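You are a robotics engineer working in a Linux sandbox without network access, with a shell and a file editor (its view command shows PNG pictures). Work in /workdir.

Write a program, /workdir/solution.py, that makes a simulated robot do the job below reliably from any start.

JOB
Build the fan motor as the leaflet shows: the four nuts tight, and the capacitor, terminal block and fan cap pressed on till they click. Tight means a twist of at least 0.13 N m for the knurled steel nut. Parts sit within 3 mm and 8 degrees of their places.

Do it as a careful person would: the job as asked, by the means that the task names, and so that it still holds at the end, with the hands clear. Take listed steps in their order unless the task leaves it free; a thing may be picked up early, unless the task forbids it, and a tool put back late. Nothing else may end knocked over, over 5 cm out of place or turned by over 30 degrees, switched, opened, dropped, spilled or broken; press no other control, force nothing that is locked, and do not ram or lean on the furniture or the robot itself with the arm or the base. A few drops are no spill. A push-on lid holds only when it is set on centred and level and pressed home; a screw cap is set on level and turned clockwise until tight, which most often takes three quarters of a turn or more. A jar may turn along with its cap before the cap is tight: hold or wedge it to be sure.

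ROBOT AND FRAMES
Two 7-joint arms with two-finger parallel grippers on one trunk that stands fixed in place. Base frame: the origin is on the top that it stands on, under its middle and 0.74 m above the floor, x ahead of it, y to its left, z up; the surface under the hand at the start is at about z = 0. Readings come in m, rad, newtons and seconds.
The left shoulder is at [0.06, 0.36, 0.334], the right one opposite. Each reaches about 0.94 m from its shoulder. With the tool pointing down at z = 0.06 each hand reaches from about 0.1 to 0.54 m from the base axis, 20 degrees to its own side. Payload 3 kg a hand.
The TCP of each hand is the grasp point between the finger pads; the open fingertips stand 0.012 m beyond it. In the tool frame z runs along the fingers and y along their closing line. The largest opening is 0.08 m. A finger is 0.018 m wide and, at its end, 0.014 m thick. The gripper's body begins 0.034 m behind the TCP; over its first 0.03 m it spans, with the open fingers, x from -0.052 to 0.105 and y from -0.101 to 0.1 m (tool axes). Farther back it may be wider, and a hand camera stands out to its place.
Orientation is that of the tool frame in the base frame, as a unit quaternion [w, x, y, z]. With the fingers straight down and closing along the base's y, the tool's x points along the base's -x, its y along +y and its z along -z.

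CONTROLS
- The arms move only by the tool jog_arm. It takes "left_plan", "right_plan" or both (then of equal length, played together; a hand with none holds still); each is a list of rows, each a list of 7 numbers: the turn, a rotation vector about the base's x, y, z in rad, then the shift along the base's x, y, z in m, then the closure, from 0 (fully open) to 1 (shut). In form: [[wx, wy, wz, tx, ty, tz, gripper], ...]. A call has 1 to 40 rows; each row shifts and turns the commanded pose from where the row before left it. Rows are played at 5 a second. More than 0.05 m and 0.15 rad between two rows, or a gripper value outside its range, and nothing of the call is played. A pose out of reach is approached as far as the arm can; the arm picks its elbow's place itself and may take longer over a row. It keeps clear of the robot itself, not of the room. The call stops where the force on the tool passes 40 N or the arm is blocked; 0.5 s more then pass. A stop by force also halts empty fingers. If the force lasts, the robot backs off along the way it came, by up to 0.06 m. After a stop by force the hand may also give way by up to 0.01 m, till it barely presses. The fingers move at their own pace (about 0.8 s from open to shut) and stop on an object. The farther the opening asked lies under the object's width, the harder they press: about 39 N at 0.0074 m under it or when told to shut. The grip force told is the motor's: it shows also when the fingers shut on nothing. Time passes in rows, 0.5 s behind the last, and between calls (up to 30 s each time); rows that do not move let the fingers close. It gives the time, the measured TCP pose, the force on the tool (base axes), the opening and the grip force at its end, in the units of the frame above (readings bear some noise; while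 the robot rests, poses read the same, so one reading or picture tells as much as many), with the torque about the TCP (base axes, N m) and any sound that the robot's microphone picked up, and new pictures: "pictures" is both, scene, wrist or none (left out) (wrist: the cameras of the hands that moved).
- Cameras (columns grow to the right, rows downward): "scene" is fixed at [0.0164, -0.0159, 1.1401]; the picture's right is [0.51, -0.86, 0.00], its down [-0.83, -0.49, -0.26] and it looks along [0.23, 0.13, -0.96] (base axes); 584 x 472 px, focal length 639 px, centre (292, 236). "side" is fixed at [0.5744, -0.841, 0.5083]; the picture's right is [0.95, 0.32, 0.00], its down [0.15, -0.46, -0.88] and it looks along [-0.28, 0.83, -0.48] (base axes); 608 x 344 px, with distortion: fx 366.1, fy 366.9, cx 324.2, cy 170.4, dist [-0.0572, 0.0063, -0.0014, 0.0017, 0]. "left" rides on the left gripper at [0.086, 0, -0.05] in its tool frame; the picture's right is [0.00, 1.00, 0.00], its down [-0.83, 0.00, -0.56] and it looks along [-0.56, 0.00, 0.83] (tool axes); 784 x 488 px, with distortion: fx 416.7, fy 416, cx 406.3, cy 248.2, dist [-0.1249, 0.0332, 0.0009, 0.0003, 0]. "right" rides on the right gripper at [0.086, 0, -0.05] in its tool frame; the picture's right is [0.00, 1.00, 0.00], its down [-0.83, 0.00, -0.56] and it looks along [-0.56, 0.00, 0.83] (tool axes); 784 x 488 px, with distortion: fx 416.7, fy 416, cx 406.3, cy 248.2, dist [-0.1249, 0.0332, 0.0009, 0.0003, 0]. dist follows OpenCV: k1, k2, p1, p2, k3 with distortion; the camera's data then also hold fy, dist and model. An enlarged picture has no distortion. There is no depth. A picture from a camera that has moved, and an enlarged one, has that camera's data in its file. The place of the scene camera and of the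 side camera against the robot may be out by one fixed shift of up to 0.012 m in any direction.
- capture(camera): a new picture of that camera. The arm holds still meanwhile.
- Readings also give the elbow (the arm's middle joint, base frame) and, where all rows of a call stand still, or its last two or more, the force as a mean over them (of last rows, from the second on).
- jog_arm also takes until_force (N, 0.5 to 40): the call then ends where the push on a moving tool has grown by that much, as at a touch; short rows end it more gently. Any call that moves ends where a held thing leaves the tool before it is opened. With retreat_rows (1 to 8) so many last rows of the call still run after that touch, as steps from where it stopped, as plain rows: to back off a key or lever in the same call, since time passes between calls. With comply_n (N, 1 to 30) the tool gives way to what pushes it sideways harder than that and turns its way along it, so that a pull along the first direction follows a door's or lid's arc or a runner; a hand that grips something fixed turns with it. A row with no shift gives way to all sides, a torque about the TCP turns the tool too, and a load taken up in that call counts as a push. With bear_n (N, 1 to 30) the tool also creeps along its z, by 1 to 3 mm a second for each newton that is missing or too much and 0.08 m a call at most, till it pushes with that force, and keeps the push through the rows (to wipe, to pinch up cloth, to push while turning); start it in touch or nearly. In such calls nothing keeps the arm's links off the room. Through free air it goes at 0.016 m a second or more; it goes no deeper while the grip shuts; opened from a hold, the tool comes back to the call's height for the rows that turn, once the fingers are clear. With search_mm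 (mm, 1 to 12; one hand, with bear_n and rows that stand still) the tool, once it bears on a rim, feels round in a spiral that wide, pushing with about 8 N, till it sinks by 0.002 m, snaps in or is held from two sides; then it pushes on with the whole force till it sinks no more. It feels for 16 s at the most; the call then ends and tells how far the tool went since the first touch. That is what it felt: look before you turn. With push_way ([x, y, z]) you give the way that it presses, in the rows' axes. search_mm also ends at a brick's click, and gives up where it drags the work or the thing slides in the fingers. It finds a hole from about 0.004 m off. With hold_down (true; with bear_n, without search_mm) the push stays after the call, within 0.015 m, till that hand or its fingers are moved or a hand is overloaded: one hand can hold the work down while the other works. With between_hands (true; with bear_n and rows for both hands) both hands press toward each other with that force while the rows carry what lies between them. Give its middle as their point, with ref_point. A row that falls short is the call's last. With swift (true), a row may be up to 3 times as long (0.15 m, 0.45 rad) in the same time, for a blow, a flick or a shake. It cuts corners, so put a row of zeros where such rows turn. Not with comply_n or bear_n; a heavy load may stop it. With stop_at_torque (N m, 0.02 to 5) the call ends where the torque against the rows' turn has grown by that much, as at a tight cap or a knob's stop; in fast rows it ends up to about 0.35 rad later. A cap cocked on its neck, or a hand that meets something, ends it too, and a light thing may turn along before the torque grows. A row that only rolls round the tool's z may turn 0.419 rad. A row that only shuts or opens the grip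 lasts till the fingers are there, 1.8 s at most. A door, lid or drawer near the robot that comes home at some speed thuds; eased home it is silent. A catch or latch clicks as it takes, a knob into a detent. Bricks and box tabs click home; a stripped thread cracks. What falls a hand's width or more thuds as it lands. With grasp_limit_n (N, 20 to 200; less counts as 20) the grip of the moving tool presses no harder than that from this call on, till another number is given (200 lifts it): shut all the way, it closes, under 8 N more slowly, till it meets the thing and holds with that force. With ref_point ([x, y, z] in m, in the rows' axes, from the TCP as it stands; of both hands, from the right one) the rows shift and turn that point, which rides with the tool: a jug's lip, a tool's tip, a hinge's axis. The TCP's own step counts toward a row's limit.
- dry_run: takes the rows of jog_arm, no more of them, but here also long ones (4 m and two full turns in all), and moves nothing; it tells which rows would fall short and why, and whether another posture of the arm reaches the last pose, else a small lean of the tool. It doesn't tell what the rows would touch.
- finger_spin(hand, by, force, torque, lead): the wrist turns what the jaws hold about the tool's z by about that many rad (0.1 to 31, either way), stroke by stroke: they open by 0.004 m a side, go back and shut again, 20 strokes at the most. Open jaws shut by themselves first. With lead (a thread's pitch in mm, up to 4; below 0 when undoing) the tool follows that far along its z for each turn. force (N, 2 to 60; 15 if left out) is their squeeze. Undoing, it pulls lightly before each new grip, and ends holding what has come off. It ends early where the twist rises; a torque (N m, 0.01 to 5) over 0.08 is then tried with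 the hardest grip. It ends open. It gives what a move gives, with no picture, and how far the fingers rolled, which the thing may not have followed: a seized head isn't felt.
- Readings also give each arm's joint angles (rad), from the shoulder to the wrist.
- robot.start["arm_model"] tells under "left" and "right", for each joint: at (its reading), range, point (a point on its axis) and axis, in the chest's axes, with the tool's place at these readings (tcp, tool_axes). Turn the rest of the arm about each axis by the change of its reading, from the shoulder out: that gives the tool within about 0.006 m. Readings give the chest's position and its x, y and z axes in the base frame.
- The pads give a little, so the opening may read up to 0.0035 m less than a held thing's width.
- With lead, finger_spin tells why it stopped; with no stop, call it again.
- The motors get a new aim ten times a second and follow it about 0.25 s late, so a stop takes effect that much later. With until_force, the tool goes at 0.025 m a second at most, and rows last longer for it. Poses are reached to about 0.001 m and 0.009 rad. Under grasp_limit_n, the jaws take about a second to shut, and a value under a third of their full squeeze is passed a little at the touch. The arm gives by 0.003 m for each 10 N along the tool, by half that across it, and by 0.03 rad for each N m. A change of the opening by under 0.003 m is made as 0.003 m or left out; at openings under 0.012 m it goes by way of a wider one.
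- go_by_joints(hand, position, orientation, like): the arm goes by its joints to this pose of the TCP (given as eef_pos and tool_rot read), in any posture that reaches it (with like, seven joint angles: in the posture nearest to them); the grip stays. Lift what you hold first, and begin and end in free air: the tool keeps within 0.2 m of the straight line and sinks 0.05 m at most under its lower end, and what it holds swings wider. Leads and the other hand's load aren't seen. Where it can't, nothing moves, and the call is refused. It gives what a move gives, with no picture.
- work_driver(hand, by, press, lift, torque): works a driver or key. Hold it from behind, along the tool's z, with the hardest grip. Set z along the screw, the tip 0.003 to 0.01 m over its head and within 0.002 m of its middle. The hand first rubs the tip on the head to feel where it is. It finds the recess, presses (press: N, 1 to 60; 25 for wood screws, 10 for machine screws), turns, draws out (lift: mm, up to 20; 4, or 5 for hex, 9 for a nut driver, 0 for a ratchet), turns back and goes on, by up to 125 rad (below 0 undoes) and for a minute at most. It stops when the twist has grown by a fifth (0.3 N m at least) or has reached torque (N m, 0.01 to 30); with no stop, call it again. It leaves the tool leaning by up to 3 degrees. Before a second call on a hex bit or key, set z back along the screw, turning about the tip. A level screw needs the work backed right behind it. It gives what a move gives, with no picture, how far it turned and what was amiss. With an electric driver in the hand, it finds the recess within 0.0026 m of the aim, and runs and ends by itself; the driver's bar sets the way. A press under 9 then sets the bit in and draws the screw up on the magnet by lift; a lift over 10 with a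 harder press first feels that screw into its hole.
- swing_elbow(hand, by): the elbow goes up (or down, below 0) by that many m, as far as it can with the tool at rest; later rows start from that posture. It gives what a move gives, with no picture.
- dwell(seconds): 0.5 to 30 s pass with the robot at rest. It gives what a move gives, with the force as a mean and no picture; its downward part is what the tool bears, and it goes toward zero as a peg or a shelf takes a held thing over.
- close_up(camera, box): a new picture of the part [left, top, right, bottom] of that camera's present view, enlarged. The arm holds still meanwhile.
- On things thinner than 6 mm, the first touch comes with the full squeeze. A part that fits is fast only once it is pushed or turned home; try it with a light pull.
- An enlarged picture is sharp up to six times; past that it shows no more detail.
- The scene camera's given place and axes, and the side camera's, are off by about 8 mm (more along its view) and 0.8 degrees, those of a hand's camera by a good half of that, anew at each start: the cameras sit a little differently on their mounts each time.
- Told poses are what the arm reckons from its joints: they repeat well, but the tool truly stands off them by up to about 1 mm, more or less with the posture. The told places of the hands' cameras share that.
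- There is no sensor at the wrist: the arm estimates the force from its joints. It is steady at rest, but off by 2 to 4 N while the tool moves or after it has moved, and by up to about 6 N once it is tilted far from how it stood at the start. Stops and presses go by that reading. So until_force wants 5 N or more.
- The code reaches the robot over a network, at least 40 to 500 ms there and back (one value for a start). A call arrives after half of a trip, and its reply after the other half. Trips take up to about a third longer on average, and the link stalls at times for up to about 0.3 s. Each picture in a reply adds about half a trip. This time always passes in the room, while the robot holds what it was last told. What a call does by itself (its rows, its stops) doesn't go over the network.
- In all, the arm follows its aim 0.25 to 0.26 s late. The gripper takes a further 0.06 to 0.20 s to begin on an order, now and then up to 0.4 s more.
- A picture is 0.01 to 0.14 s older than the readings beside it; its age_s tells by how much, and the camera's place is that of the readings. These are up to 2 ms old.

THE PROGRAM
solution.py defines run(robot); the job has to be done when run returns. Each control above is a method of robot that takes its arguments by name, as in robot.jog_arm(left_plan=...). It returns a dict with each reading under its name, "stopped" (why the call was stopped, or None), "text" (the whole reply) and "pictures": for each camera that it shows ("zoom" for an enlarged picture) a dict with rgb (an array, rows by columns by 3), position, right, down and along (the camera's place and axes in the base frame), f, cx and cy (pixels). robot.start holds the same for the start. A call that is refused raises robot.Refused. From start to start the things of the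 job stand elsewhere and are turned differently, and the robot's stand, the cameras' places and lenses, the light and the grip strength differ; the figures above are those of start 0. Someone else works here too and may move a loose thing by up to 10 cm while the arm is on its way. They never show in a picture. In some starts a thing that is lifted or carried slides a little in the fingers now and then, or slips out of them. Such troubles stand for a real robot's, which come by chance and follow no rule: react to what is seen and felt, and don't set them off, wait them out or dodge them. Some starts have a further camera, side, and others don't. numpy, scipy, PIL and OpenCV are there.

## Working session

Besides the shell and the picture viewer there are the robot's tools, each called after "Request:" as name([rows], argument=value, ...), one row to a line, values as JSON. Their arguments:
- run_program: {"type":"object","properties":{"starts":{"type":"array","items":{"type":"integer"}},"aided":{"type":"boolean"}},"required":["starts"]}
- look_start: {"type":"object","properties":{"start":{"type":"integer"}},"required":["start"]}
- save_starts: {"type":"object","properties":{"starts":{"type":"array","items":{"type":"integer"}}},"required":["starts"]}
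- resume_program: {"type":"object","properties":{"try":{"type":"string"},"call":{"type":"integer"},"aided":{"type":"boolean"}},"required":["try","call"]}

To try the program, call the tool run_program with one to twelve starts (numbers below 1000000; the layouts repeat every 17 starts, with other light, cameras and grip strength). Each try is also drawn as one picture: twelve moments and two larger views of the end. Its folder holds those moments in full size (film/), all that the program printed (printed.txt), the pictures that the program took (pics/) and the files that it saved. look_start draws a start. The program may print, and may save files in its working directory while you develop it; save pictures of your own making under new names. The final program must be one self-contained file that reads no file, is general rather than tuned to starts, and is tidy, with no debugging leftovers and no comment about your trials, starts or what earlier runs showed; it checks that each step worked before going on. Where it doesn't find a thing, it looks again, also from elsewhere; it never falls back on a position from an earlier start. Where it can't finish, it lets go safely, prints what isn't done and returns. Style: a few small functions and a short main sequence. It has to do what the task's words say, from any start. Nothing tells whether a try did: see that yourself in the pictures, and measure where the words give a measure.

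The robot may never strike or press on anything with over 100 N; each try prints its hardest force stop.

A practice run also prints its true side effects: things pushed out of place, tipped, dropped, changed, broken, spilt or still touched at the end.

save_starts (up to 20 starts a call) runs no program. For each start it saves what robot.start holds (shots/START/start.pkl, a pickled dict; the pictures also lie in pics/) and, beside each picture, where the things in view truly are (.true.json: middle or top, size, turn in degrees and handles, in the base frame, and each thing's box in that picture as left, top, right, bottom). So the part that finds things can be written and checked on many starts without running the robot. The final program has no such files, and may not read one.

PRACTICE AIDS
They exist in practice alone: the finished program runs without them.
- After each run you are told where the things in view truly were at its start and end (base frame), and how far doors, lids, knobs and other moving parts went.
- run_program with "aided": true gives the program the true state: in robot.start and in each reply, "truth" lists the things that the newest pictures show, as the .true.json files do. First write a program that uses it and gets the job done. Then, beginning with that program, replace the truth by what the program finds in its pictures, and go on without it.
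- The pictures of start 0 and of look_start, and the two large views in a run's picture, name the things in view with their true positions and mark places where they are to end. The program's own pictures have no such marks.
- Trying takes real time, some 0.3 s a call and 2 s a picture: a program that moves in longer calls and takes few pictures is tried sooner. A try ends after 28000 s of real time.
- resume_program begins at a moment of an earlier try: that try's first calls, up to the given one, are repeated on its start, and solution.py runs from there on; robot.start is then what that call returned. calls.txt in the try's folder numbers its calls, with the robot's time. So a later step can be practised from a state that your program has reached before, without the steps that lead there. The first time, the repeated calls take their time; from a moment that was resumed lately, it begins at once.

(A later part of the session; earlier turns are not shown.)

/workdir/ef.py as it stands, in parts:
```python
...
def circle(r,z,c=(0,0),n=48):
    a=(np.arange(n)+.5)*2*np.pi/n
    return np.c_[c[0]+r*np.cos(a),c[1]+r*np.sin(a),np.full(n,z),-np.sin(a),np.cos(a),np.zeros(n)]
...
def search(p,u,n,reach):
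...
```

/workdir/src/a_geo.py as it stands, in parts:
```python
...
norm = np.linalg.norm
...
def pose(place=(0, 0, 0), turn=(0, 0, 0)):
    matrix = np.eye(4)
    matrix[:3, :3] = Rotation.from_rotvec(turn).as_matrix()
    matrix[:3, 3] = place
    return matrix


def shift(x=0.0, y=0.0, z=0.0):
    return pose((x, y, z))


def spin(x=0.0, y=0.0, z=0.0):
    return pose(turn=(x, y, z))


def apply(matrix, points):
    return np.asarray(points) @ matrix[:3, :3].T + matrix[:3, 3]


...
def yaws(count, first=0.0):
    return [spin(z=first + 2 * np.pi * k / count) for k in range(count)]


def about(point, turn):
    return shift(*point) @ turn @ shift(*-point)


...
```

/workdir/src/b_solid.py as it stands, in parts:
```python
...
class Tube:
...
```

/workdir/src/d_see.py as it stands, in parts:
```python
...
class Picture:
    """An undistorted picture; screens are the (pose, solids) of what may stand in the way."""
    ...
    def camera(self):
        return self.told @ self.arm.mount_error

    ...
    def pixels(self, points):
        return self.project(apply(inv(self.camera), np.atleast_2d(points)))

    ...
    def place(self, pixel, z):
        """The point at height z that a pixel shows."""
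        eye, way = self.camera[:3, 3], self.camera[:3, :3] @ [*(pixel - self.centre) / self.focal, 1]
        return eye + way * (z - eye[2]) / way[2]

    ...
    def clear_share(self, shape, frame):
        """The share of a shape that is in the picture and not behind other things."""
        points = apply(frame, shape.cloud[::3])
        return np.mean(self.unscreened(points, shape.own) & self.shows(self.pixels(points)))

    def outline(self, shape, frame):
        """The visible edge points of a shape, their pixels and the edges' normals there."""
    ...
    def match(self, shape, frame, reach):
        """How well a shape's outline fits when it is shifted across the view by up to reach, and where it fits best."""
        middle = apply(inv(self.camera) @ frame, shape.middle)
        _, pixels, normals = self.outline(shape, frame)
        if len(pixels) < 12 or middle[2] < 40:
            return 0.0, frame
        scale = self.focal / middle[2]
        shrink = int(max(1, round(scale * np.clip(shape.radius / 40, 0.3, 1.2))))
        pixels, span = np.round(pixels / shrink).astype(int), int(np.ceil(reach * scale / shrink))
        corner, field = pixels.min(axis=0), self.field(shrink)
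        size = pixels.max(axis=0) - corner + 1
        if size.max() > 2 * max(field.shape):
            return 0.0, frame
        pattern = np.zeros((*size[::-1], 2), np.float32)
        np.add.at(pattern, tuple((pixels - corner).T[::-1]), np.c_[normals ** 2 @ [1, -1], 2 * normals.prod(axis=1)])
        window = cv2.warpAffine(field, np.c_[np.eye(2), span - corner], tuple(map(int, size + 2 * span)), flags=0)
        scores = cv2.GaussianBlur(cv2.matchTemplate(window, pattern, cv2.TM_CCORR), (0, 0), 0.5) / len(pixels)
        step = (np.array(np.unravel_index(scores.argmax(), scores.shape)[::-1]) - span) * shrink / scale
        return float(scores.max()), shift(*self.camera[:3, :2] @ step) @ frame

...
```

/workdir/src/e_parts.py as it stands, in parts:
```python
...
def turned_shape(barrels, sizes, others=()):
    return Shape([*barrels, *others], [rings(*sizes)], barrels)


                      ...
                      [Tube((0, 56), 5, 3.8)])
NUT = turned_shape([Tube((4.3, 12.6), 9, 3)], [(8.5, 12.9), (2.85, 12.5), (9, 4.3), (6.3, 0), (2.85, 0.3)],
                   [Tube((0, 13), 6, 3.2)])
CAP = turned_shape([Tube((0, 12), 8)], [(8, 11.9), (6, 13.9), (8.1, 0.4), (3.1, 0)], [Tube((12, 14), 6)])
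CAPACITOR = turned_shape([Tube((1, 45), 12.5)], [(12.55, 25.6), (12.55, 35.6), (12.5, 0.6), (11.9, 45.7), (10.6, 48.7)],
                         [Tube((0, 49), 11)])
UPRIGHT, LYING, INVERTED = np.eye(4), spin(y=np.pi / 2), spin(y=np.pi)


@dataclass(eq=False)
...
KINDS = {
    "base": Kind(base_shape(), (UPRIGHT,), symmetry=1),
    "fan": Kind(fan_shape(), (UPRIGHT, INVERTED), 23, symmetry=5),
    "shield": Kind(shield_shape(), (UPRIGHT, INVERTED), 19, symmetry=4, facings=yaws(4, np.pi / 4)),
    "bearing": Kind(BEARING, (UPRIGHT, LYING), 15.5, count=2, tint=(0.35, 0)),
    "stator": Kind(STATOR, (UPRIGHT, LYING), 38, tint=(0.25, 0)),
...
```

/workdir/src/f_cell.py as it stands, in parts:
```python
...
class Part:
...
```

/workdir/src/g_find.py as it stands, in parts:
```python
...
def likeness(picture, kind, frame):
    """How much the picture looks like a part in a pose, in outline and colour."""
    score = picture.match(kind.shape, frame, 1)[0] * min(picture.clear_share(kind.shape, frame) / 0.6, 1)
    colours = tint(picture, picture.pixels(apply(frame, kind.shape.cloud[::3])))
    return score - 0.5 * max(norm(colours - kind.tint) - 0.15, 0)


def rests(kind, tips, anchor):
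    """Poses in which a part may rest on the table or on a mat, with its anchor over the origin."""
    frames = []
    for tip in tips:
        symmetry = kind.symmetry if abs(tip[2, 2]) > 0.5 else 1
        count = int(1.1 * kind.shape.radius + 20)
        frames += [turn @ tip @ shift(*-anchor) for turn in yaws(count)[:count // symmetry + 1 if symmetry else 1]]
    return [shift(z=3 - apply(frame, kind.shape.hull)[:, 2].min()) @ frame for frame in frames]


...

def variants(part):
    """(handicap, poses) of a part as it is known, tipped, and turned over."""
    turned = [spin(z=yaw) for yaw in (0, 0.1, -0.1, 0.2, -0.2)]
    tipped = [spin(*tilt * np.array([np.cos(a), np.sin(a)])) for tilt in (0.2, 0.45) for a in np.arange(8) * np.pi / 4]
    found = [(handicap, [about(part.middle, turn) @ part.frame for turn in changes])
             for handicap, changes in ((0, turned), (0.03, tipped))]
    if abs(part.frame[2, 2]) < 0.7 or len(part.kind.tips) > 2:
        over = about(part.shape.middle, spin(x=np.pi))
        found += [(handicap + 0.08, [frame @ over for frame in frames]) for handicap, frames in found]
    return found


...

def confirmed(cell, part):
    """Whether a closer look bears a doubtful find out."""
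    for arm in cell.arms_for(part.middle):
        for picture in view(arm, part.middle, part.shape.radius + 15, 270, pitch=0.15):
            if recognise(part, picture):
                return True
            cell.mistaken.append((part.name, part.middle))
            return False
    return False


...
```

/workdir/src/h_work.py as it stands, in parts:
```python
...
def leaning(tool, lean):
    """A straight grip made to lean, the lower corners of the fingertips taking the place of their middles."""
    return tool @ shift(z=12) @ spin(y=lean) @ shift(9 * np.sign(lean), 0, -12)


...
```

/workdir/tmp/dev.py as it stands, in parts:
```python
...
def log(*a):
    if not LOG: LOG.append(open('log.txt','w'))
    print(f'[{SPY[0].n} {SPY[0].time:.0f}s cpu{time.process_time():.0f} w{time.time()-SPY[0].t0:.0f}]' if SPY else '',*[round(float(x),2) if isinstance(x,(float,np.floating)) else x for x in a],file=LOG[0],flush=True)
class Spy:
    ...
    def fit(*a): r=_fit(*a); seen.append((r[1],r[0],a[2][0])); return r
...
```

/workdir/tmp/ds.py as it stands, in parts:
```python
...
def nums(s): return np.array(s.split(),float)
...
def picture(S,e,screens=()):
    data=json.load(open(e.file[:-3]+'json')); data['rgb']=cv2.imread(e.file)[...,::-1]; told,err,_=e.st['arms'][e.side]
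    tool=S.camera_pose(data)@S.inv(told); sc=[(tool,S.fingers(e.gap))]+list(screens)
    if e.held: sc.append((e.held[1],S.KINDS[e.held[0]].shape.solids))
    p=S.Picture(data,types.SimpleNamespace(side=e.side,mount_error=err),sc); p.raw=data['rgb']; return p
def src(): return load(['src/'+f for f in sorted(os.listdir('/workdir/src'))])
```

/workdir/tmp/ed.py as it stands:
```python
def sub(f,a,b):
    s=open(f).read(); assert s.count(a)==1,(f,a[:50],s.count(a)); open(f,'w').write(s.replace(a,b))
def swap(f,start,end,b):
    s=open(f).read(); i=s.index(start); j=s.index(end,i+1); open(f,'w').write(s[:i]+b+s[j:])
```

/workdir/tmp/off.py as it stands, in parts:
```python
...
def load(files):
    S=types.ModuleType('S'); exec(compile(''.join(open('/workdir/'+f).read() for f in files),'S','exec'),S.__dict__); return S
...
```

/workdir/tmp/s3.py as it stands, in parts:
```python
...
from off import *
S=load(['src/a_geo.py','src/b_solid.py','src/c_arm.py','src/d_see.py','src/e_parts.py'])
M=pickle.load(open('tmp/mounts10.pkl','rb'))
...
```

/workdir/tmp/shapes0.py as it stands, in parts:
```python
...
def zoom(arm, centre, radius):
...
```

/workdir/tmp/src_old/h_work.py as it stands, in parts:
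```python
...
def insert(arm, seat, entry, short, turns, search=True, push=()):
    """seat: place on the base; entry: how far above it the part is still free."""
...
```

View /workdir/tmp/v.jpg

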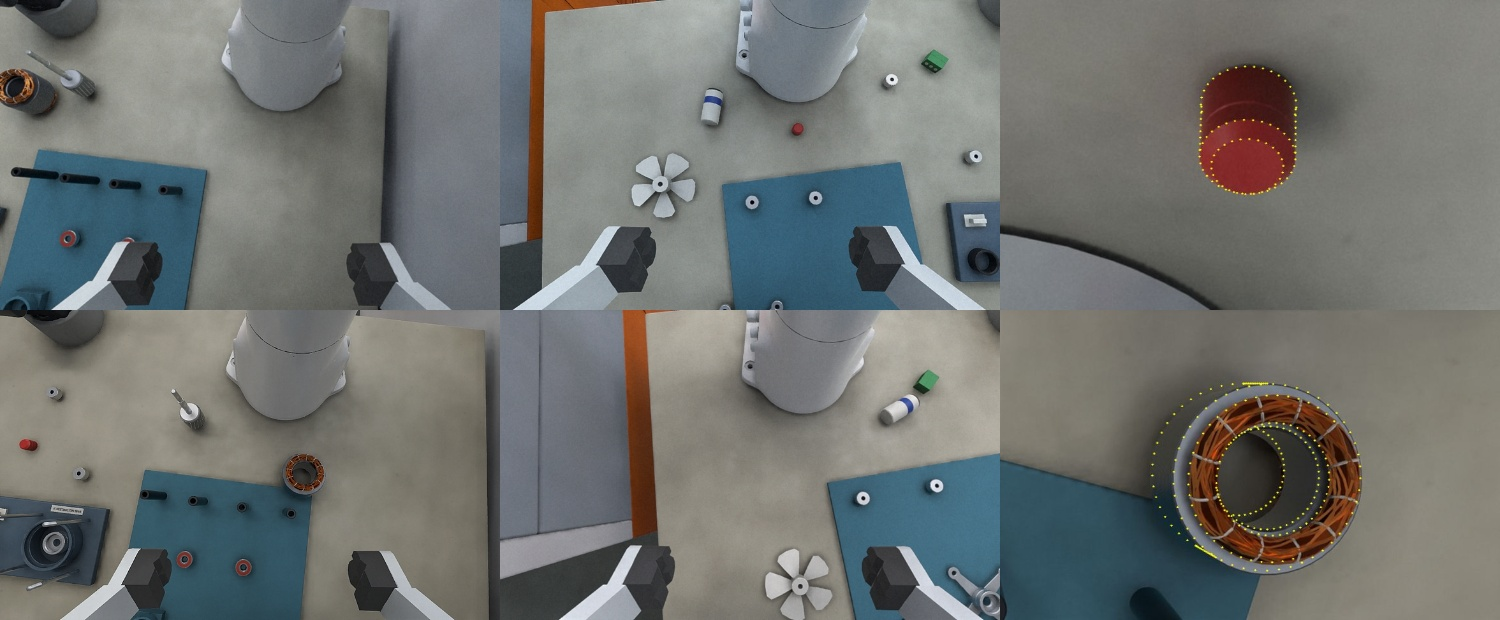

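```bash
cd /workdir; cp -r src tmp/src_029; python3 - <<'E'
import sys; sys.path.insert(0,'tmp')
from ed import *
sub('src/e_parts.py','''NUT = turned_shape([Tube((4.3, 12.6), 9, 3)], [(8.5, 12.9), (2.85, 12.5), (9, 4.3), (6.3, 0), (2.85, 0.3)],
                   [Tube((0, 13), 6, 3.2)])
CAP = turned_shape([Tube((0, 12), 8)], [(8, 11.9), (6, 13.9), (8.1, 0.4), (3.1, 0)], [Tube((12, 14), 6)])''',
'''NUT = turned_shape([Tube((4.3, 12.4), 9, 3), Tube((0, 4.3), 6, 3.2)],
                   [(8.4, 13), (9, 12.3), (2.85, 12.5), (9, 4.3), (6, 0), (2.85, 0.3)], [Tube((12, 13), 8, 3.2)])
CAP = turned_shape([Tube((0, 12), 8)], [(8, 11.9), (6, 13.9), (8, 8.5), (8, 0.2), (4, 0)], [Tube((12, 14), 6)])''')
sub('src/g_find.py',open('src/g_find.py').read()[open('src/g_find.py').read().index('def variants'):open('src/g_find.py').read().index('def confirmed')],
'''def variants(part, picture):
    """(handicap, poses) of a part: as it is known, tipped a little, resting in any of its ways, and leaning."""
    def sighted(frames):
        pixel = picture.pixels(part.middle)[0]
        return [shift(*picture.place(pixel, frame[2] @ [*part.shape.middle, 1])[:2]) @ frame for frame in frames]

    yield 0, [about(part.middle, spin(z=yaw)) @ part.frame for yaw in (0, 0.1, -0.1, 0.2, -0.2)]
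    yield 0.03, [about(part.middle, yaw @ spin(x=tilt) @ yaw.T) @ part.frame for tilt in (0.2, 0.45) for yaw in yaws(8)]
    for handicap, tips in ((0.04, part.kind.tips), (0.08, ASLANT if LYING in part.kind.tips else ())):
        for tip in tips:
            yield handicap, sighted(rests(part.kind, [tip], part.shape.middle))


def recognise(part, picture):
    """Finds a part in an enlarged picture of its place, and tells whether it is there."""
    best, best_frame = 0, None
    for handicap, frames in variants(part, picture):
        frame, score = locate(part.shape, frames, [picture], 12, (3, 3, 3, 0.06, 0.06, 0.08))
        score += likeness(picture, part.kind, frame) - handicap
        best, best_frame = (score, frame) if score > best else (best, best_frame)
        if best > 1.55:
            break
    if best > 1.0:
        part.frame = best_frame
    return best > 1.0


'''.replace('if LYING in part.kind.tips','if part.kind.symmetry in (0, 2)'))
sub('src/e_parts.py','''UPRIGHT, LYING, INVERTED = np.eye(4), spin(y=np.pi / 2), spin(y=np.pi)
''','''UPRIGHT, LYING, INVERTED = np.eye(4), spin(y=np.pi / 2), spin(y=np.pi)
ASLANT = [spin(y=tilt) for tilt in (0.7, 1.15, 2, 2.6)]
''')
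sub('src/g_find.py','''symmetry = kind.symmetry if abs(tip[2, 2]) > 0.5 else 1''','''symmetry = kind.symmetry if abs(tip[2, 2]) > 0.99 else 1''')
E
cat > tmp/vr2.py <<'E'
from ds import *
import time
S=src(); np.set_printoptions(precision=1,suppress=True,linewidth=200)
def evs(d):
    """recognise events, those of the survey too"""
    st0=pickle.load(open(glob.glob(d+'/state*_0bearing.pkl')[0],'rb'))
    closes=[int(l.split()[0]) for l in open(d+'/calls.txt') if 'close_up' in l]; pics=sorted(glob.glob(d+'/pics/*zoom.png'),key=lambda f:int(os.path.basename(f).split('_')[0])); pic=dict(zip(closes,pics)); refused=0
    for l in open(d+'/log.txt'):
        if 'REFUSED' in l: refused+=1
        m=re.search(r'^\[(\d+) .*see recognise (\w+) fit ([\d.-]+) like ([\d.-]+) clear ([\d.]+) \[([^]]*)\]',l)
        if not m: continue
        n=int(m[1]); v=nums(m[6]); frame=S.pose(v[:3],v[3:]/1000); e=re.search(r'ERR\[([^]]*)\]t(\S+)',l); f=pic.get(n-refused)
        if not f: continue
        truth=S.apply(frame,S.KINDS[m[2]].shape.middle)-nums(e[1]) if e and S.norm(nums(e[1]))<20 else None
        data=json.load(open(f[:-3]+'json')); best=None
        for side in ('left','right'):
            p=picture(S,types.SimpleNamespace(file=f,st=st0,side=side,gap=80,held=None)); k=S.likeness(p,S.KINDS[m[2]],frame); miss=abs(k-float(m[4]))
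            if best is None or miss<best[0]: best=miss,p
        yield types.SimpleNamespace(run=d[5:8]+'_'+d[-2:],n=n,name=m[2],frame=frame,truth=truth,tilt=e and truth is not None and float(e[2]),p=best[1],like=float(m[4]))
def one(e,frame=None):
    part=S.Part(e.name,e.frame if frame is None else frame); sc=[]; loc=S.locate
    def locate(shape,frames,pics,*a):
        r=loc(shape,frames,pics,*a); sc.append(round(float(r[1]+S.likeness(pics[0],part.kind,r[0])),2)); return r
    S.locate=locate; t=time.time(); ok=S.recognise(part,e.p); S.locate=loc
    return part,ok,sc,time.time()-t
if __name__=='__main__':
    ims=[]
    for d,ns in (('runs/029_start46',(686,696,775)),('runs/029_start49',(64,69,414)),('runs/029_start35',(444,452,426)),('runs/029_start34',(194,)),('runs/029_start44',(55,)),('runs/029_start41',(632,))):
        for e in evs(d):
            if e.n not in ns: continue
            part,ok,sc,t=one(e); print(e.run,e.n,e.name,ok,sc,'tilt %.0f'%np.degrees(np.arccos(part.frame[2,2])),e.tilt,part.middle,None if e.truth is None else part.middle-e.truth,'%.1fs'%t)
            im=np.ascontiguousarray(e.p.raw[...,::-1])
            for u in e.p.outline(part.shape,part.frame)[1]: cv2.circle(im,tuple((u*16).astype(int)),14,(0,255,255),-1,cv2.LINE_AA,4)
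            c=e.p.pixels(part.middle)[0]; r=part.shape.radius*1.25*e.p.focal/S.norm(part.middle-e.p.camera[:3,3])
            ims.append(cv2.warpAffine(im,np.array([[170/r,0,170-c[0]*170/r],[0,170/r,170-c[1]*170/r]]),(340,340)))
    cv2.imwrite('tmp/v.jpg',np.vstack([np.hstack(ims[i:i+4]) for i in (0,4,8)]))
E
OMP_NUM_THREADS=1 python3 tmp/vr2.py
```

```text
029_46 686 cap True [0.86, 0.85, 0.9, 1.37, 0.85, 0.82, 0.72, 0.82, 0.91] tilt 90 False [319.3 -26.8   8.4] None 0.6s
029_46 696 cap True [0.87, 0.9, 0.88, 1.36, 0.86, 0.72, 0.77, 0.8, 0.84] tilt 89 False [319.2 -27.2   8.5] None 0.6s
029_46 775 cap True [0.91, 0.91, 0.81, 1.31, 0.77, 0.72, 0.52, 0.72, 0.86] tilt 89 False [191.7 -43.4  11.8] None 0.6s
029_49 64 nut False [0.57, 0.62, 0.58, 0.8, 0.59, 0.61, 0.55, 0.58, 0.66] tilt 1 90.0 [225.1 -80.5   7.5] [ 4.1  2.5 -1.5] 0.6s
029_49 69 nut True [1.43, 1.29, 1.6] tilt 0 0.0 [186.9 135.9   8.7] [-0.2 -0.1  1.7] 0.1s
029_49 414 nut False [0.7, 0.52, 0.53, 0.32, 0.52, 0.51, 0.36, 0.3, 0.46] tilt 170 False [327.2 333.4  18.5] None 0.6s
029_35 426 nut True [1.61] tilt 1 0.0 [  57.2 -211.1    6.9] [-0.8  0.9 -0.1] 0.0s
029_35 444 nut False [0.66, 0.66, 0.65, 0.54, 0.52, 0.89, 0.78, 0.77, 0.65] tilt 1 49.0 [200.1 -83.4   8.8] [-6.9 -2.4 -0.2] 0.6s
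029_35 452 nut False [0.68, 0.56, 0.1, 0.17, 0.08, 0.18, 0.48, 0.28, 0.19] tilt 106 False [422.2 -84.2   7.8] None 0.7s
029_34 194 sleeve True [1.17, 1.02, 1.24, 0.32, 0.61, 0.33, 0.34, 0.74] tilt 0 0.0 [288.1 343.1  30.7] [ 1.   0.1 -3.3] 0.5s
029_44 55 stator True [1.41, 1.3, 1.28, 0.8, 1.06, 0.93, 1.1, 1.08] tilt 7 9.0 [217.6 400.5  22.6] [-0.4  1.5 -4.4] 0.7s
029_41 632 cap True [1.69] tilt 0 False [ 173.5 -376.2    5.5] None 0.0s
```

View /workdir/tmp/v.jpg

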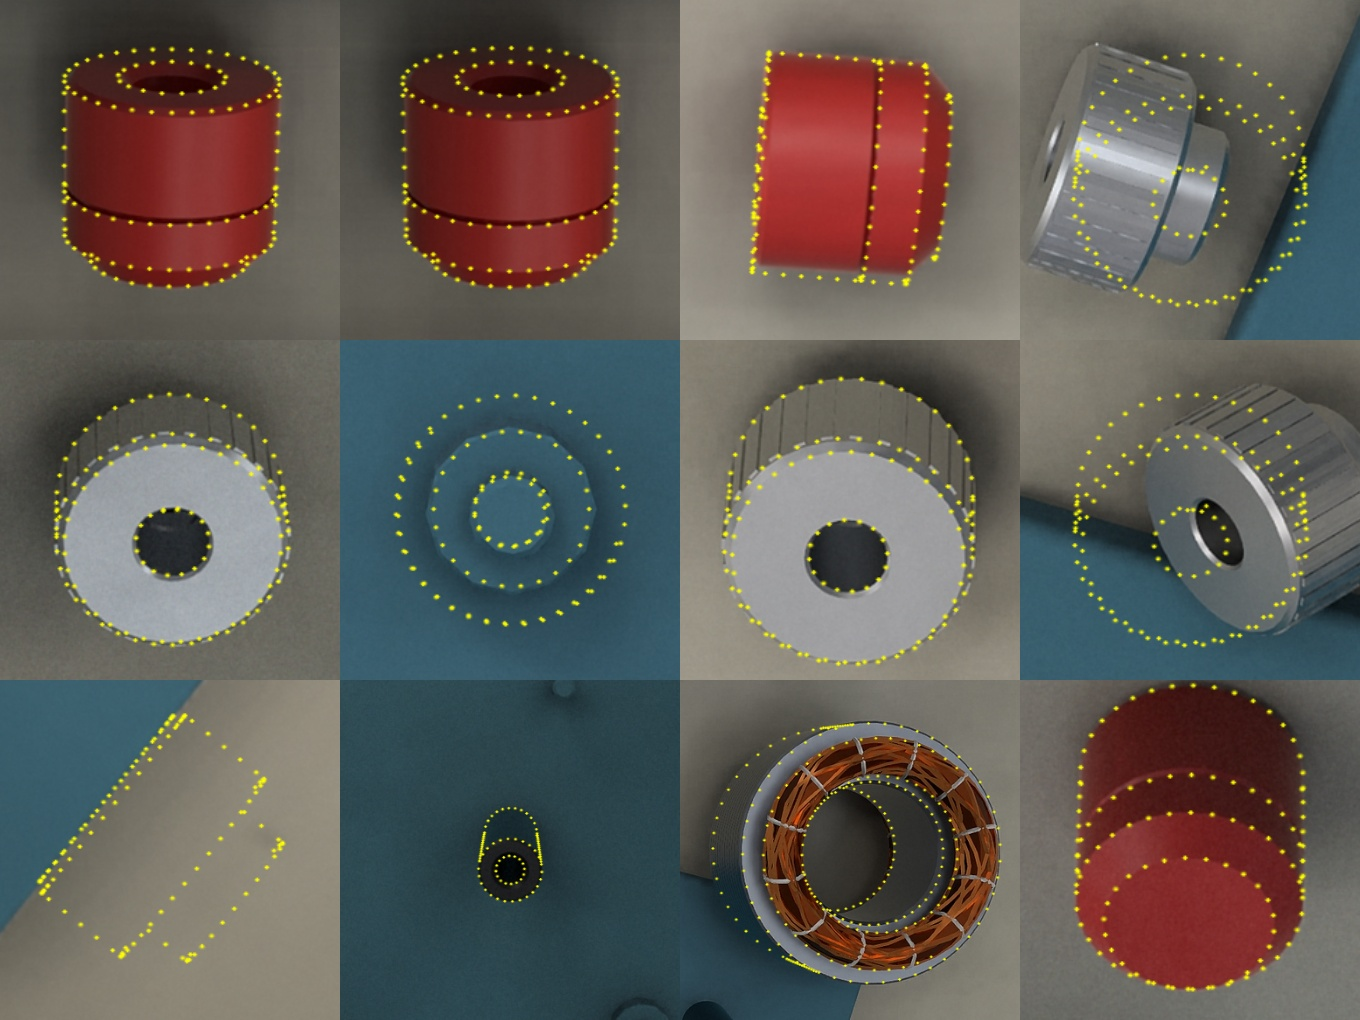

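```bash
cd /workdir; cat > tmp/vr3.py <<'E'
from vr2 import *
from scipy.optimize import minimize
E=[e for d,ns in (('runs/029_start49',(64,69,330)),('runs/029_start35',(444,426))) for e in evs(d) if e.n in ns]
def best(e,shape):
    part=S.Part(e.name,e.frame); part.shape=shape; T=[]
    for h,frames in S.variants(part,e.p):
        f,s=S.locate(shape,frames,[e.p],12,(3,3,3,.06,.06,.08))
        for _ in range(3): f,s=S.fit(shape,f,[e.p],(3,3,3,.2,.2,.2),(8,5,3,2,2))
        T.append((s+e.p.match(shape,f,1)[0],s,f))
    return max(T,key=lambda t:t[0])
def crop(e,shape,f):
    mid=S.apply(f,shape.middle); c=e.p.pixels(mid)[0]; r=shape.radius*1.15*e.p.focal/S.norm(mid-e.p.camera[:3,3]); k=230/r
    im=cv2.warpAffine(np.ascontiguousarray(e.p.raw[...,::-1]),np.array([[k,0,230-c[0]*k],[0,k,230-c[1]*k]]),(460,460),flags=cv2.INTER_CUBIC)
    for u in (e.p.outline(shape,f)[1]-c)*k+230: cv2.circle(im,tuple((u*16).astype(int)),20,(0,0,255),-1,cv2.LINE_AA,4)
    return im
if __name__=='__main__':
    ims=[]
    for e in E:
        t,s,f=best(e,S.NUT); print(e.n,round(t,2),round(s,2),np.degrees(np.arccos(f[2,2])).round(),S.apply(f,S.NUT.middle)-e.truth)
        if e.n in (64,444,426): ims.append(crop(e,S.NUT,f))
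    cv2.imwrite('tmp/v.jpg',np.hstack(ims))
E
OMP_NUM_THREADS=1 python3 tmp/vr3.py
```

```text
64 0.84 0.51 91.0 [-4.5  1.3  0.3]
69 1.58 0.93 0.0 [-0.2 -0.4  2.2]
330 1.64 0.96 1.0 [-0.5  0.1 -0.4]
426 1.61 0.93 1.0 [-0.8  0.9 -0. ]
444 1.34 0.73 49.0 [-0.6  0.2 -0.8]
```

View /workdir/tmp/v.jpg

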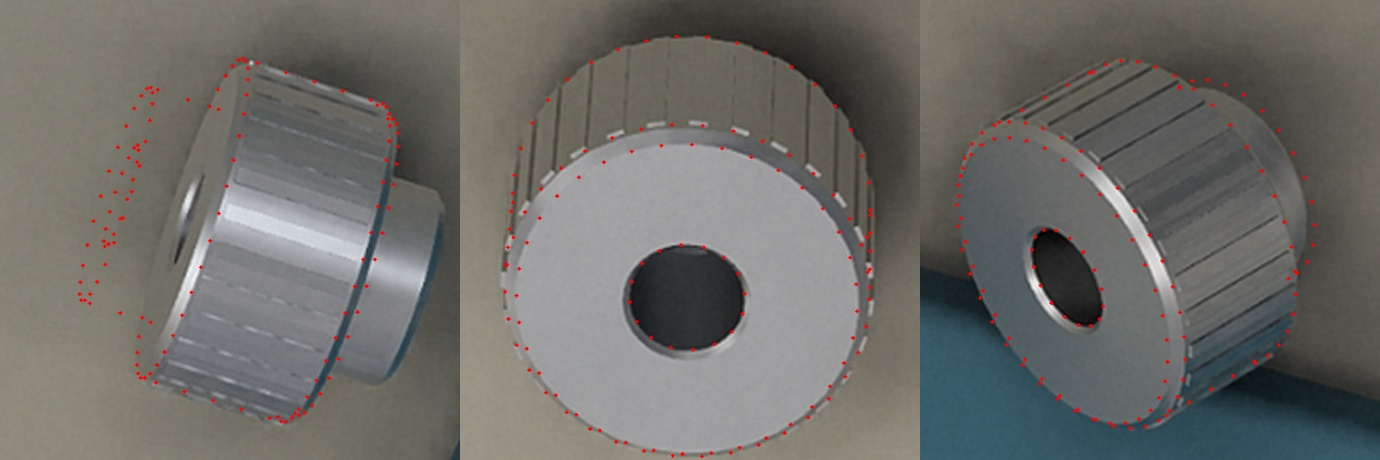

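```bash
cd /workdir; python3 - <<'E'
import sys; sys.path.insert(0,'tmp')
from ed import *
sub('src/e_parts.py','''NUT = turned_shape([Tube((4.3, 12.4), 9, 3), Tube((0, 4.3), 6, 3.2)],
                   [(8.4, 13), (9, 12.3), (2.85, 12.5), (9, 4.3), (6, 0), (2.85, 0.3)], [Tube((12, 13), 8, 3.2)])''',
'''NUT = turned_shape([Tube((4.5, 12.3), 9, 3), Tube((0.3, 4.3), 5.45, 3.2)],
                   [(8.4, 13), (9, 12.3), (2.85, 12.5), (9, 4.4), (5.4, 0.2), (2.85, 0.3)], [Tube((0, 13), 5, 3.2)])''')
sub('src/e_parts.py','(8, 8.5), (8, 0.2)','(8, 8.3), (8, 0.2)')
sub('src/g_find.py','''            yield handicap, sighted(rests(part.kind, [tip], part.shape.middle))
''','''            frames = sighted(rests(part.kind, [tip], part.shape.middle))
            yield from ((handicap, frames[first:first + 12]) for first in range(0, len(frames), 12))
''')
sub('src/g_find.py','''12, (3, 3, 3, 0.06, 0.06, 0.08))''','''12, (3, 3, 3, 0.15, 0.15, 0.15))''')
E
cat > tmp/vr4.py <<'E'
from vr2 import *
out=open(sys.argv[1],'w')
for d in sys.argv[2:]:
    for e in evs(d):
        if e.p.clear_share(S.KINDS[e.name].shape,e.frame)<0: continue
        part,ok,sc,t=one(e); tilt=np.degrees(np.arccos(part.frame[2,2].clip(-1,1))); old=np.degrees(np.arccos(e.frame[2,2].clip(-1,1)))
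        print(json.dumps(dict(run=e.run,n=e.n,name=e.name,ok=bool(ok),sc=sc,tilt=tilt,old=old,true=e.tilt if e.truth is not None else None,err=None if e.truth is None else (part.middle-e.truth).round(1).tolist(),t=t,like=e.like,turn=float(np.degrees(np.arccos((part.frame[:3,2]@e.frame[:3,2]).clip(-1,1)))))),file=out,flush=True)
E
export OMP_NUM_THREADS=1; python3 tmp/vr4.py /tmp/r1.txt runs/029_start3* runs/029_start4[134] & python3 tmp/vr4.py /tmp/r2.txt runs/029_start4[6789] runs/029_start50 runs/027_start2[23]; wait
cat > tmp/vr5.py <<'E'
import json,numpy as np,sys
R=[json.loads(l) for f in sys.argv[1:] for l in open(f)]
for n in sorted({r['name'] for r in R}):
    G=[r for r in R if r['name']==n and r['ok']]; b=np.array([max(r['sc']) for r in G]); E=np.array([r['err'] for r in G if r['err']]).reshape(-1,3)
    print(n,len(G),'best',np.percentile(b,[0,10,50]).round(2),'err',E.mean(0).round(1) if len(E) else '',E.std(0).round(1) if len(E) else '','t %.1f'%np.mean([r['t'] for r in G]))
for r in R:
    if not r['ok'] and r['like']>.3 or r['ok'] and (r['turn']>8 or max(r['sc'])<1.2 or (r['true'] is not None and abs(r['tilt']-r['true'])>8)): print(r['run'],r['n'],r['name'],r['ok'],'first',r['sc'][0],'best',sorted(r['sc'])[-2:],'tilt %.0f old %.0f turn %.0f'%(r['tilt'],r['old'],r['turn']),r['true'],r['err'])
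E
python3 tmp/vr5.py /tmp/r1.txt /tmp/r2.txt | cut -c1-150 | head -70
```

```text
bearing 32 best [1.69 1.76 1.92] err [-0.1  0.1 -1.9] [0.8 0.8 0.7] t 0.0
block 31 best [1.22 1.55 1.77] err   t 0.2
cap 37 best [1.16 1.44 1.63] err   t 0.3
capacitor 25 best [1.5  1.59 1.71] err [-0.4  0.4 -0.4] [0.6 0.5 1.2] t 0.1
fan 9 best [1.64 1.7  1.78] err [0.2 0.1 0.3] [1.2 1.2 0.7] t 0.0
nut 57 best [1.41 1.52 1.59] err [-0.1  0.1 -0.2] [0.6 0.7 0.8] t 0.3
rotor 14 best [1.32 1.38 1.53] err [-0.5  0.  -2.8] [0.7 0.5 1.5] t 1.6
shield 12 best [1.58 1.59 1.67] err [-0.3  0.2  0.1] [0.8 0.6 0.7] t 0.1
sleeve 68 best [1.24 1.57 1.71] err [-0.8  0.1 -1.8] [1.  0.5 1.2] t 0.1
stator 21 best [1.33 1.41 1.49] err [ 0.1 -0.1 -1.4] [0.7 0.8 1.2] t 1.0
029_34 194 sleeve True first 1.2 best [1.2, 1.24] tilt 0 old 10 turn 10 0.0 [1.0, 0.1, -3.3]
029_35 444 nut True first 0.67 best [0.82, 1.41] tilt 48 old 1 turn 50 49.0 [-1.0, 1.3, 1.3]
029_35 452 nut False first 0.67 best [0.56, 0.67] tilt 106 old 106 turn 0 None None
029_35 454 nut False first 0.73 best [0.65, 0.73] tilt 89 old 89 turn 0 None None
029_35 464 nut False first 0.76 best [0.76, 0.8] tilt 89 old 89 turn 0 None None
029_35 476 nut False first 0.78 best [0.74, 0.78] tilt 88 old 88 turn 0 None None
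029_35 486 nut False first 0.79 best [0.78, 0.79] tilt 85 old 85 turn 0 None None
029_35 499 nut False first 0.66 best [0.56, 0.66] tilt 106 old 106 turn 0 None None
029_35 501 nut False first 0.7 best [0.65, 0.7] tilt 90 old 90 turn 0 None None
029_35 512 nut False first 0.73 best [0.72, 0.73] tilt 89 old 89 turn 0 None None
029_35 523 nut False first 0.77 best [0.72, 0.77] tilt 89 old 89 turn 0 None None
029_35 553 nut False first 0.57 best [0.78, 0.8] tilt 69 old 69 turn 0 None None
029_35 560 nut False first 0.72 best [0.79, 0.84] tilt 88 old 88 turn 0 None None
029_46 332 nut True first 1.37 best [1.45, 1.47] tilt 1 old 23 turn 22 0.0 [-0.6, 0.4, -0.6]
029_46 686 cap True first 0.86 best [1.0, 1.44] tilt 91 old 1 turn 91 None None
029_46 696 cap True first 0.87 best [1.04, 1.48] tilt 91 old 1 turn 91 None None
029_46 708 cap True first 0.87 best [1.01, 1.43] tilt 91 old 1 turn 92 None None
029_46 775 cap True first 0.91 best [0.91, 1.3] tilt 89 old 27 turn 111 None None
029_46 781 cap True first 0.85 best [0.85, 1.16] tilt 91 old 17 turn 107 None None
029_46 786 cap True first 0.83 best [0.85, 1.21] tilt 90 old 17 turn 106 None None
029_46 849 cap True first 0.85 best [1.56, 1.57] tilt 90 old 3 turn 92 None None
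029_46 861 cap True first 0.83 best [0.94, 1.45] tilt 91 old 16 turn 96 None None
029_46 872 cap True first 0.84 best [0.87, 1.5] tilt 90 old 5 turn 90 None None
029_46 883 cap True first 0.88 best [0.88, 1.57] tilt 90 old 29 turn 116 None None
029_46 888 cap True first 0.9 best [0.9, 1.48] tilt 90 old 36 turn 125 None None
029_46 896 cap True first 0.82 best [0.88, 1.48] tilt 90 old 38 turn 128 None None
029_46 901 cap True first 0.87 best [0.87, 1.54] tilt 90 old 42 turn 131 None None
029_46 907 cap True first 0.79 best [0.89, 1.5] tilt 90 old 41 turn 131 None None
029_49 414 nut False first 0.54 best [0.53, 0.54] tilt 170 old 170 turn 0 None None
029_49 426 nut False first 0.52 best [0.51, 0.52] tilt 169 old 169 turn 0 None None
029_49 439 nut False first 0.54 best [0.54, 0.56] tilt 169 old 169 turn 0 None None
029_49 455 nut False first 0.48 best [0.52, 0.52] tilt 169 old 169 turn 0 None None
029_49 468 nut False first 0.52 best [0.52, 0.52] tilt 169 old 169 turn 0 None None
029_49 484 nut False first 0.55 best [0.52, 0.55] tilt 171 old 171 turn 0 None None
029_49 500 nut False first 0.52 best [0.52, 0.55] tilt 169 old 169 turn 0 None None
029_49 513 nut False first 0.5 best [0.55, 0.55] tilt 169 old 169 turn 0 None None
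029_49 531 nut False first 0.55 best [0.55, 0.55] tilt 169 old 169 turn 0 None None
029_49 544 nut False first 0.51 best [0.51, 0.54] tilt 168 old 168 turn 0 None None
029_49 560 nut False first 0.5 best [0.5, 0.5] tilt 169 old 169 turn 0 None None
029_49 573 nut False first 0.53 best [0.55, 0.55] tilt 169 old 169 turn 0 None None
029_49 590 nut False first 0.5 best [0.5, 0.51] tilt 169 old 169 turn 0 None None
029_49 608 nut False first 0.48 best [0.49, 0.51] tilt 169 old 169 turn 0 None None
029_49 623 nut False first 0.48 best [0.51, 0.51] tilt 169 old 169 turn 0 None None
029_49 636 nut False first 0.55 best [0.55, 0.55] tilt 169 old 169 turn 0 None None
029_49 649 nut False first 0.43 best [0.51, 0.53] tilt 178 old 178 turn 0 None None
029_49 662 nut False first 0.49 best [0.49, 0.51] tilt 169 old 169 turn 0 None None
029_49 675 nut False first 0.51 best [0.51, 0.51] tilt 169 old 169 turn 0 None NoneTraceback (most recent call last):
  File "/workdir/tmp/vr4.py", line 4, in <module>
    for e in evs(d):
             ~~~^^^
  File "/workdir/tmp/vr2.py", line 6, in evs
    st0=pickle.load(open(glob.glob(d+'/state*_0bearing.pkl')[0],'rb'))
                         ~~~~~~~~~~~~~~~~~~~~~~~~~~~~~~~~~~~^^^
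IndexError: list index out of range
```

```bash
cd /workdir; grep '"029_49", "n": 64' /tmp/r2.txt | cut -c1-330; cat > tmp/vr6.py <<'E'
from vr2 import *
from collections import defaultdict
R=defaultdict(list)
for d in sys.argv[1:]:
    for e in evs(d):
        k=S.KINDS[e.name]
        if e.like<.55 or e.name in('sleeve','bearing','rotor') or len(R[e.name,abs(e.frame[2,2])>.7])>=10: continue
        part=S.Part(e.name,e.frame); T=[]
        for h,frames in S.variants(part,e.p):
            f,s=S.locate(part.shape,frames,[e.p],12,(3,3,3,.15,.15,.15)); T.append((s+S.likeness(e.p,k,f),np.degrees(np.arccos((f[:3,2]@e.frame[:3,2]).clip(-1,1)))))
        w=max([t for t in T if t[1]>25],default=(0,0)); R[e.name,abs(e.frame[2,2])>.7].append('%.2f/%.2f@%.0f'%(T[0][0],*w))
for k,v in R.items(): print(*k,*v)
E
OMP_NUM_THREADS=1 python3 tmp/vr6.py runs/029_start{37,38,43,46,47,48,50}
```

```text
{"run": "029_49", "n": 64, "name": "nut", "ok": false, "sc": [0.57, 0.61, 0.6, 0.85, 0.62, 0.64, 0.65, 0.71, 0.61, 0.57, 0.57, 0.66, 0.54, 0.54, 0.53, 0.63, 0.69, 0.49, 0.65], "tilt": 1.411210867791061, "old": 1.411210867791061, "true": 90.0, "err": [4.1, 2.5, -1.5], "t": 0.9158735275268555, "like": 0.25, "turn": 0.0}
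{"run": "029_49", "n": 649, "name": "nut", "ok": false, "sc": [0.43, 0.46, 0.51, 0.32, 0.31, 0.35, 0.53, 0.48, 0.51, 0.49, 0.29, 0.38, 0.24, 0.31, 0.31, 0.31, 0.38, 0.4, 0.39], "tilt": 178.19828562988155, "old": 178.19828562988155, "true": null, "err": null, "t": 0.872650146484375, "like": 0.4, "turn": 0.0}
stator True 1.52/1.10@149 1.56/1.06@147 1.55/1.03@114 1.45/0.89@148 1.49/1.06@149 1.41/0.99@149 1.41/0.89@151 1.57/1.01@147 1.54/0.86@149 1.54/1.17@116
shield True 1.60/1.58@179 1.59/1.58@179 1.75/1.67@179 1.64/1.34@172 1.65/1.57@180 1.69/1.65@180 1.71/1.66@180 1.84/1.82@180 1.69/1.69@178
nut True 1.51/1.04@37 1.60/1.35@33 1.32/1.17@33 1.68/0.88@88 1.75/1.22@44 1.60/0.99@62 1.56/1.03@44 1.55/1.19@33 1.58/1.24@37 1.58/1.05@46
block False 1.63/1.43@159 1.85/1.28@134 1.84/1.43@130 1.72/1.11@132 1.75/1.18@135 1.74/1.35@157 1.86/1.35@180 1.52/1.07@133 1.59/1.27@162 1.90/1.27@180
block True 1.77/1.30@179 1.63/1.07@84 1.52/1.15@180 1.74/1.32@90 1.85/1.36@66 1.64/1.26@177 1.81/1.35@180 1.78/1.36@180 1.82/1.37@179 1.77/1.30@68
capacitor False 1.72/1.08@178 1.74/1.12@179 1.75/1.04@59 1.83/1.19@157 1.50/0.78@180 1.71/1.10@119 1.69/1.12@178 1.58/0.81@90 1.75/0.97@180 1.78/1.17@180
capacitor True 1.63/1.27@147 1.73/1.35@149 1.69/1.34@150 1.69/1.38@151 1.64/1.31@151 1.61/1.30@151 1.72/1.30@148 1.64/1.33@151 1.74/1.44@179
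fan True 1.81/1.70@180 1.78/1.64@180 1.64/1.46@180 1.79/1.68@180 1.79/1.64@180 1.76/1.71@180 1.80/1.65@180 1.77/1.66@180
cap True 1.65/1.35@158 1.59/1.21@180 1.72/1.38@180 1.65/1.40@158 1.65/1.39@180 1.60/1.34@180
```

```bash
cd /workdir; cat > tmp/vr3.py <<'E'
from vr2 import *
e=[e for e in evs('runs/029_start49') if e.n==64][0]
def crop(e,shape,f):
    mid=S.apply(f,shape.middle); c=e.p.pixels(mid)[0]; r=shape.radius*1.15*e.p.focal/S.norm(mid-e.p.camera[:3,3]); k=180/r
    im=cv2.warpAffine(np.ascontiguousarray(e.p.raw[...,::-1]),np.array([[k,0,180-c[0]*k],[0,k,180-c[1]*k]]),(360,360),flags=cv2.INTER_CUBIC)
    for u in (e.p.outline(shape,f)[1]-c)*k+180: cv2.circle(im,tuple((u*16).astype(int)),20,(0,0,255),-1,cv2.LINE_AA,4)
    return im
part=S.Part('nut',e.frame); V=list(S.variants(part,e.p)); T=[]
for h,frames in V[3:6]:
    print([round(e.p.match(S.NUT,f,12)[0],2) for f in frames])
    for f in frames:
        f=S.shift(*(e.truth-S.apply(f,S.NUT.middle)))@f; m,f=e.p.match(S.NUT,f,1.5); g,s=S.fit(S.NUT,f,[e.p],(3,3,3,.15,.15,.15),(6,4,3,2,2)); T.append((s+S.likeness(e.p,part.kind,g),s,m,g))
T.sort(key=lambda t:-t[0]); print([np.round(t[:3],2).tolist() for t in T[:4]])
L=[S.locate(S.NUT,fr,[e.p],12,(3,3,3,.15,.15,.15)) for h,fr in V[3:6]]
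cv2.imwrite('tmp/v.jpg',np.hstack([crop(e,S.NUT,T[0][3])]+[crop(e,S.NUT,l[0]) for l in L]))
E
OMP_NUM_THREADS=1 python3 tmp/vr3.py
```

```text
[0.32, 0.2, 0.2, 0.13, 0.1, 0.14, 0.19, 0.23, 0.27, 0.25, 0.2, 0.2]
[0.15, 0.12, 0.16, 0.29, 0.31, 0.27, 0.16, 0.13, 0.14, 0.18, 0.2, 0.24]
[0.25, 0.22, 0.19, 0.19, 0.17, 0.19, 0.18]
[[1.02, 0.59, 0.3], [0.72, 0.41, 0.32], [0.6, 0.31, 0.26], [0.56, 0.33, 0.24]]
```

View /workdir/tmp/v.jpg

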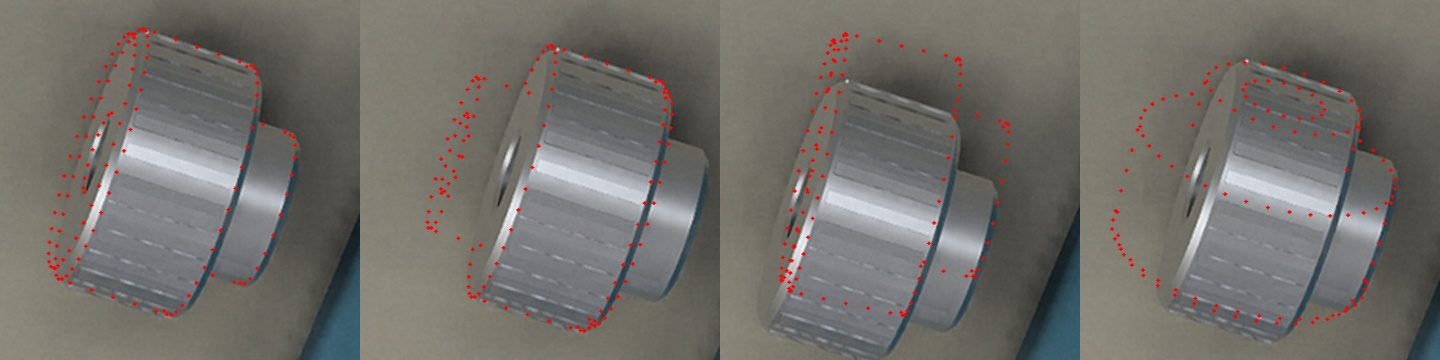

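```bash
cd /workdir; cat > tmp/vr3.py <<'E'
from vr2 import *
E=[e for d,ns in (('runs/029_start46',(686,781,786)),('runs/029_start49',(64,)),('runs/029_start35',(444,))) for e in evs(d) if e.n in ns]
text=''.join(open('src/'+f).read() for f in sorted(os.listdir('src')))
for g in (0.3,0.45,0.6,0.8):
  for cnt in ('1.1 * kind.shape.radius + 20','1.1 * kind.shape.radius + 36'):
    t=text.replace('np.clip(shape.radius / 40, 0.3, 1.2)',f'np.clip(shape.radius / 40, {g} if reach>2 else 0.3, 1.2)').replace('1.1 * kind.shape.radius + 20',cnt); open('/tmp/m.py','w').write(t); M=load(['/tmp/m.py']); out=[]
    for e in E:
        data=dict(rgb=e.p.raw,f=e.p.focal,cx=e.p.centre[0],cy=e.p.centre[1],position=e.p.told[:3,3]/1000,right=e.p.told[:3,0],down=e.p.told[:3,1],along=e.p.told[:3,2]); p=M.Picture(data,e.p.arm,[]); part=M.Part(e.name,e.frame); T=[]
        for h,fr in M.variants(part,p):
            f,s=M.locate(part.shape,fr,[p],12,(3,3,3,.15,.15,.15)); T.append(round(float(s+M.likeness(p,part.kind,f)),2))
        out.append(sorted(T)[-2:])
    print(g,cnt[-2:],out)
E
OMP_NUM_THREADS=1 python3 tmp/vr3.py
```

```text
Traceback (most recent call last):
  File "/workdir/tmp/vr3.py", line 6, in <module>
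    t=text.replace('np.clip(shape.radius / 40, 0.3, 1.2)',f'np.clip(shape.radius / 40, {g} if reach>2 else 0.3, 1.2)').replace('1.1 * kind.shape.radius + 20',cnt); open('/tmp/m.py','w').write(t); M=load(['/tmp/m.py']); out=[]
                                                                                                                                                                                                      ~~~~^^^^^^^^^^^^^^^
  File "/workdir/tmp/off.py", line 6, in load
    S=types.ModuleType('S'); exec(compile(''.join(open('/workdir/'+f).read() for f in files),'S','exec'),S.__dict__); return S
                                          ~~~~~~~^^^^^^^^^^^^^^^^^^^^^^^^^^^^^^^^^^^^^^^^^^^
  File "/workdir/tmp/off.py", line 6, in <genexpr>
    S=types.ModuleType('S'); exec(compile(''.join(open('/workdir/'+f).read() for f in files),'S','exec'),S.__dict__); return S
                                                  ~~~~^^^^^^^^^^^^^^^
FileNotFoundError: [Errno 2] No such file or directory: '/workdir//tmp/m.py'
```

```bash
cd /workdir; sed -i "s#'/tmp/m.py'#'tmp/mm.py'#g" tmp/vr3.py; OMP_NUM_THREADS=1 python3 tmp/vr3.py
```

```text
0.3 20 [[1.0, 1.44], [0.85, 1.16], [0.85, 1.21], [0.71, 0.85], [0.82, 1.41]]
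0.3 36 [[1.43, 1.45], [0.85, 1.28], [0.85, 1.2], [1.09, 1.1], [0.87, 1.43]]
0.45 20 [[1.0, 1.44], [0.83, 1.28], [0.9, 1.22], [0.67, 0.67], [0.82, 1.32]]
0.45 36 [[1.42, 1.45], [0.83, 1.29], [0.9, 1.22], [0.74, 1.09], [0.88, 1.43]]
0.6 20 [[1.0, 1.44], [0.86, 1.28], [0.88, 1.24], [0.65, 0.65], [0.82, 1.43]]
0.6 36 [[1.43, 1.45], [0.86, 1.28], [0.88, 1.21], [0.63, 0.69], [0.87, 1.43]]
0.8 20 [[0.99, 1.44], [0.86, 1.28], [0.85, 1.2], [0.63, 0.67], [0.82, 1.4]]
0.8 36 [[1.43, 1.45], [0.86, 1.3], [0.85, 1.22], [0.64, 0.66], [0.72, 1.43]]
```

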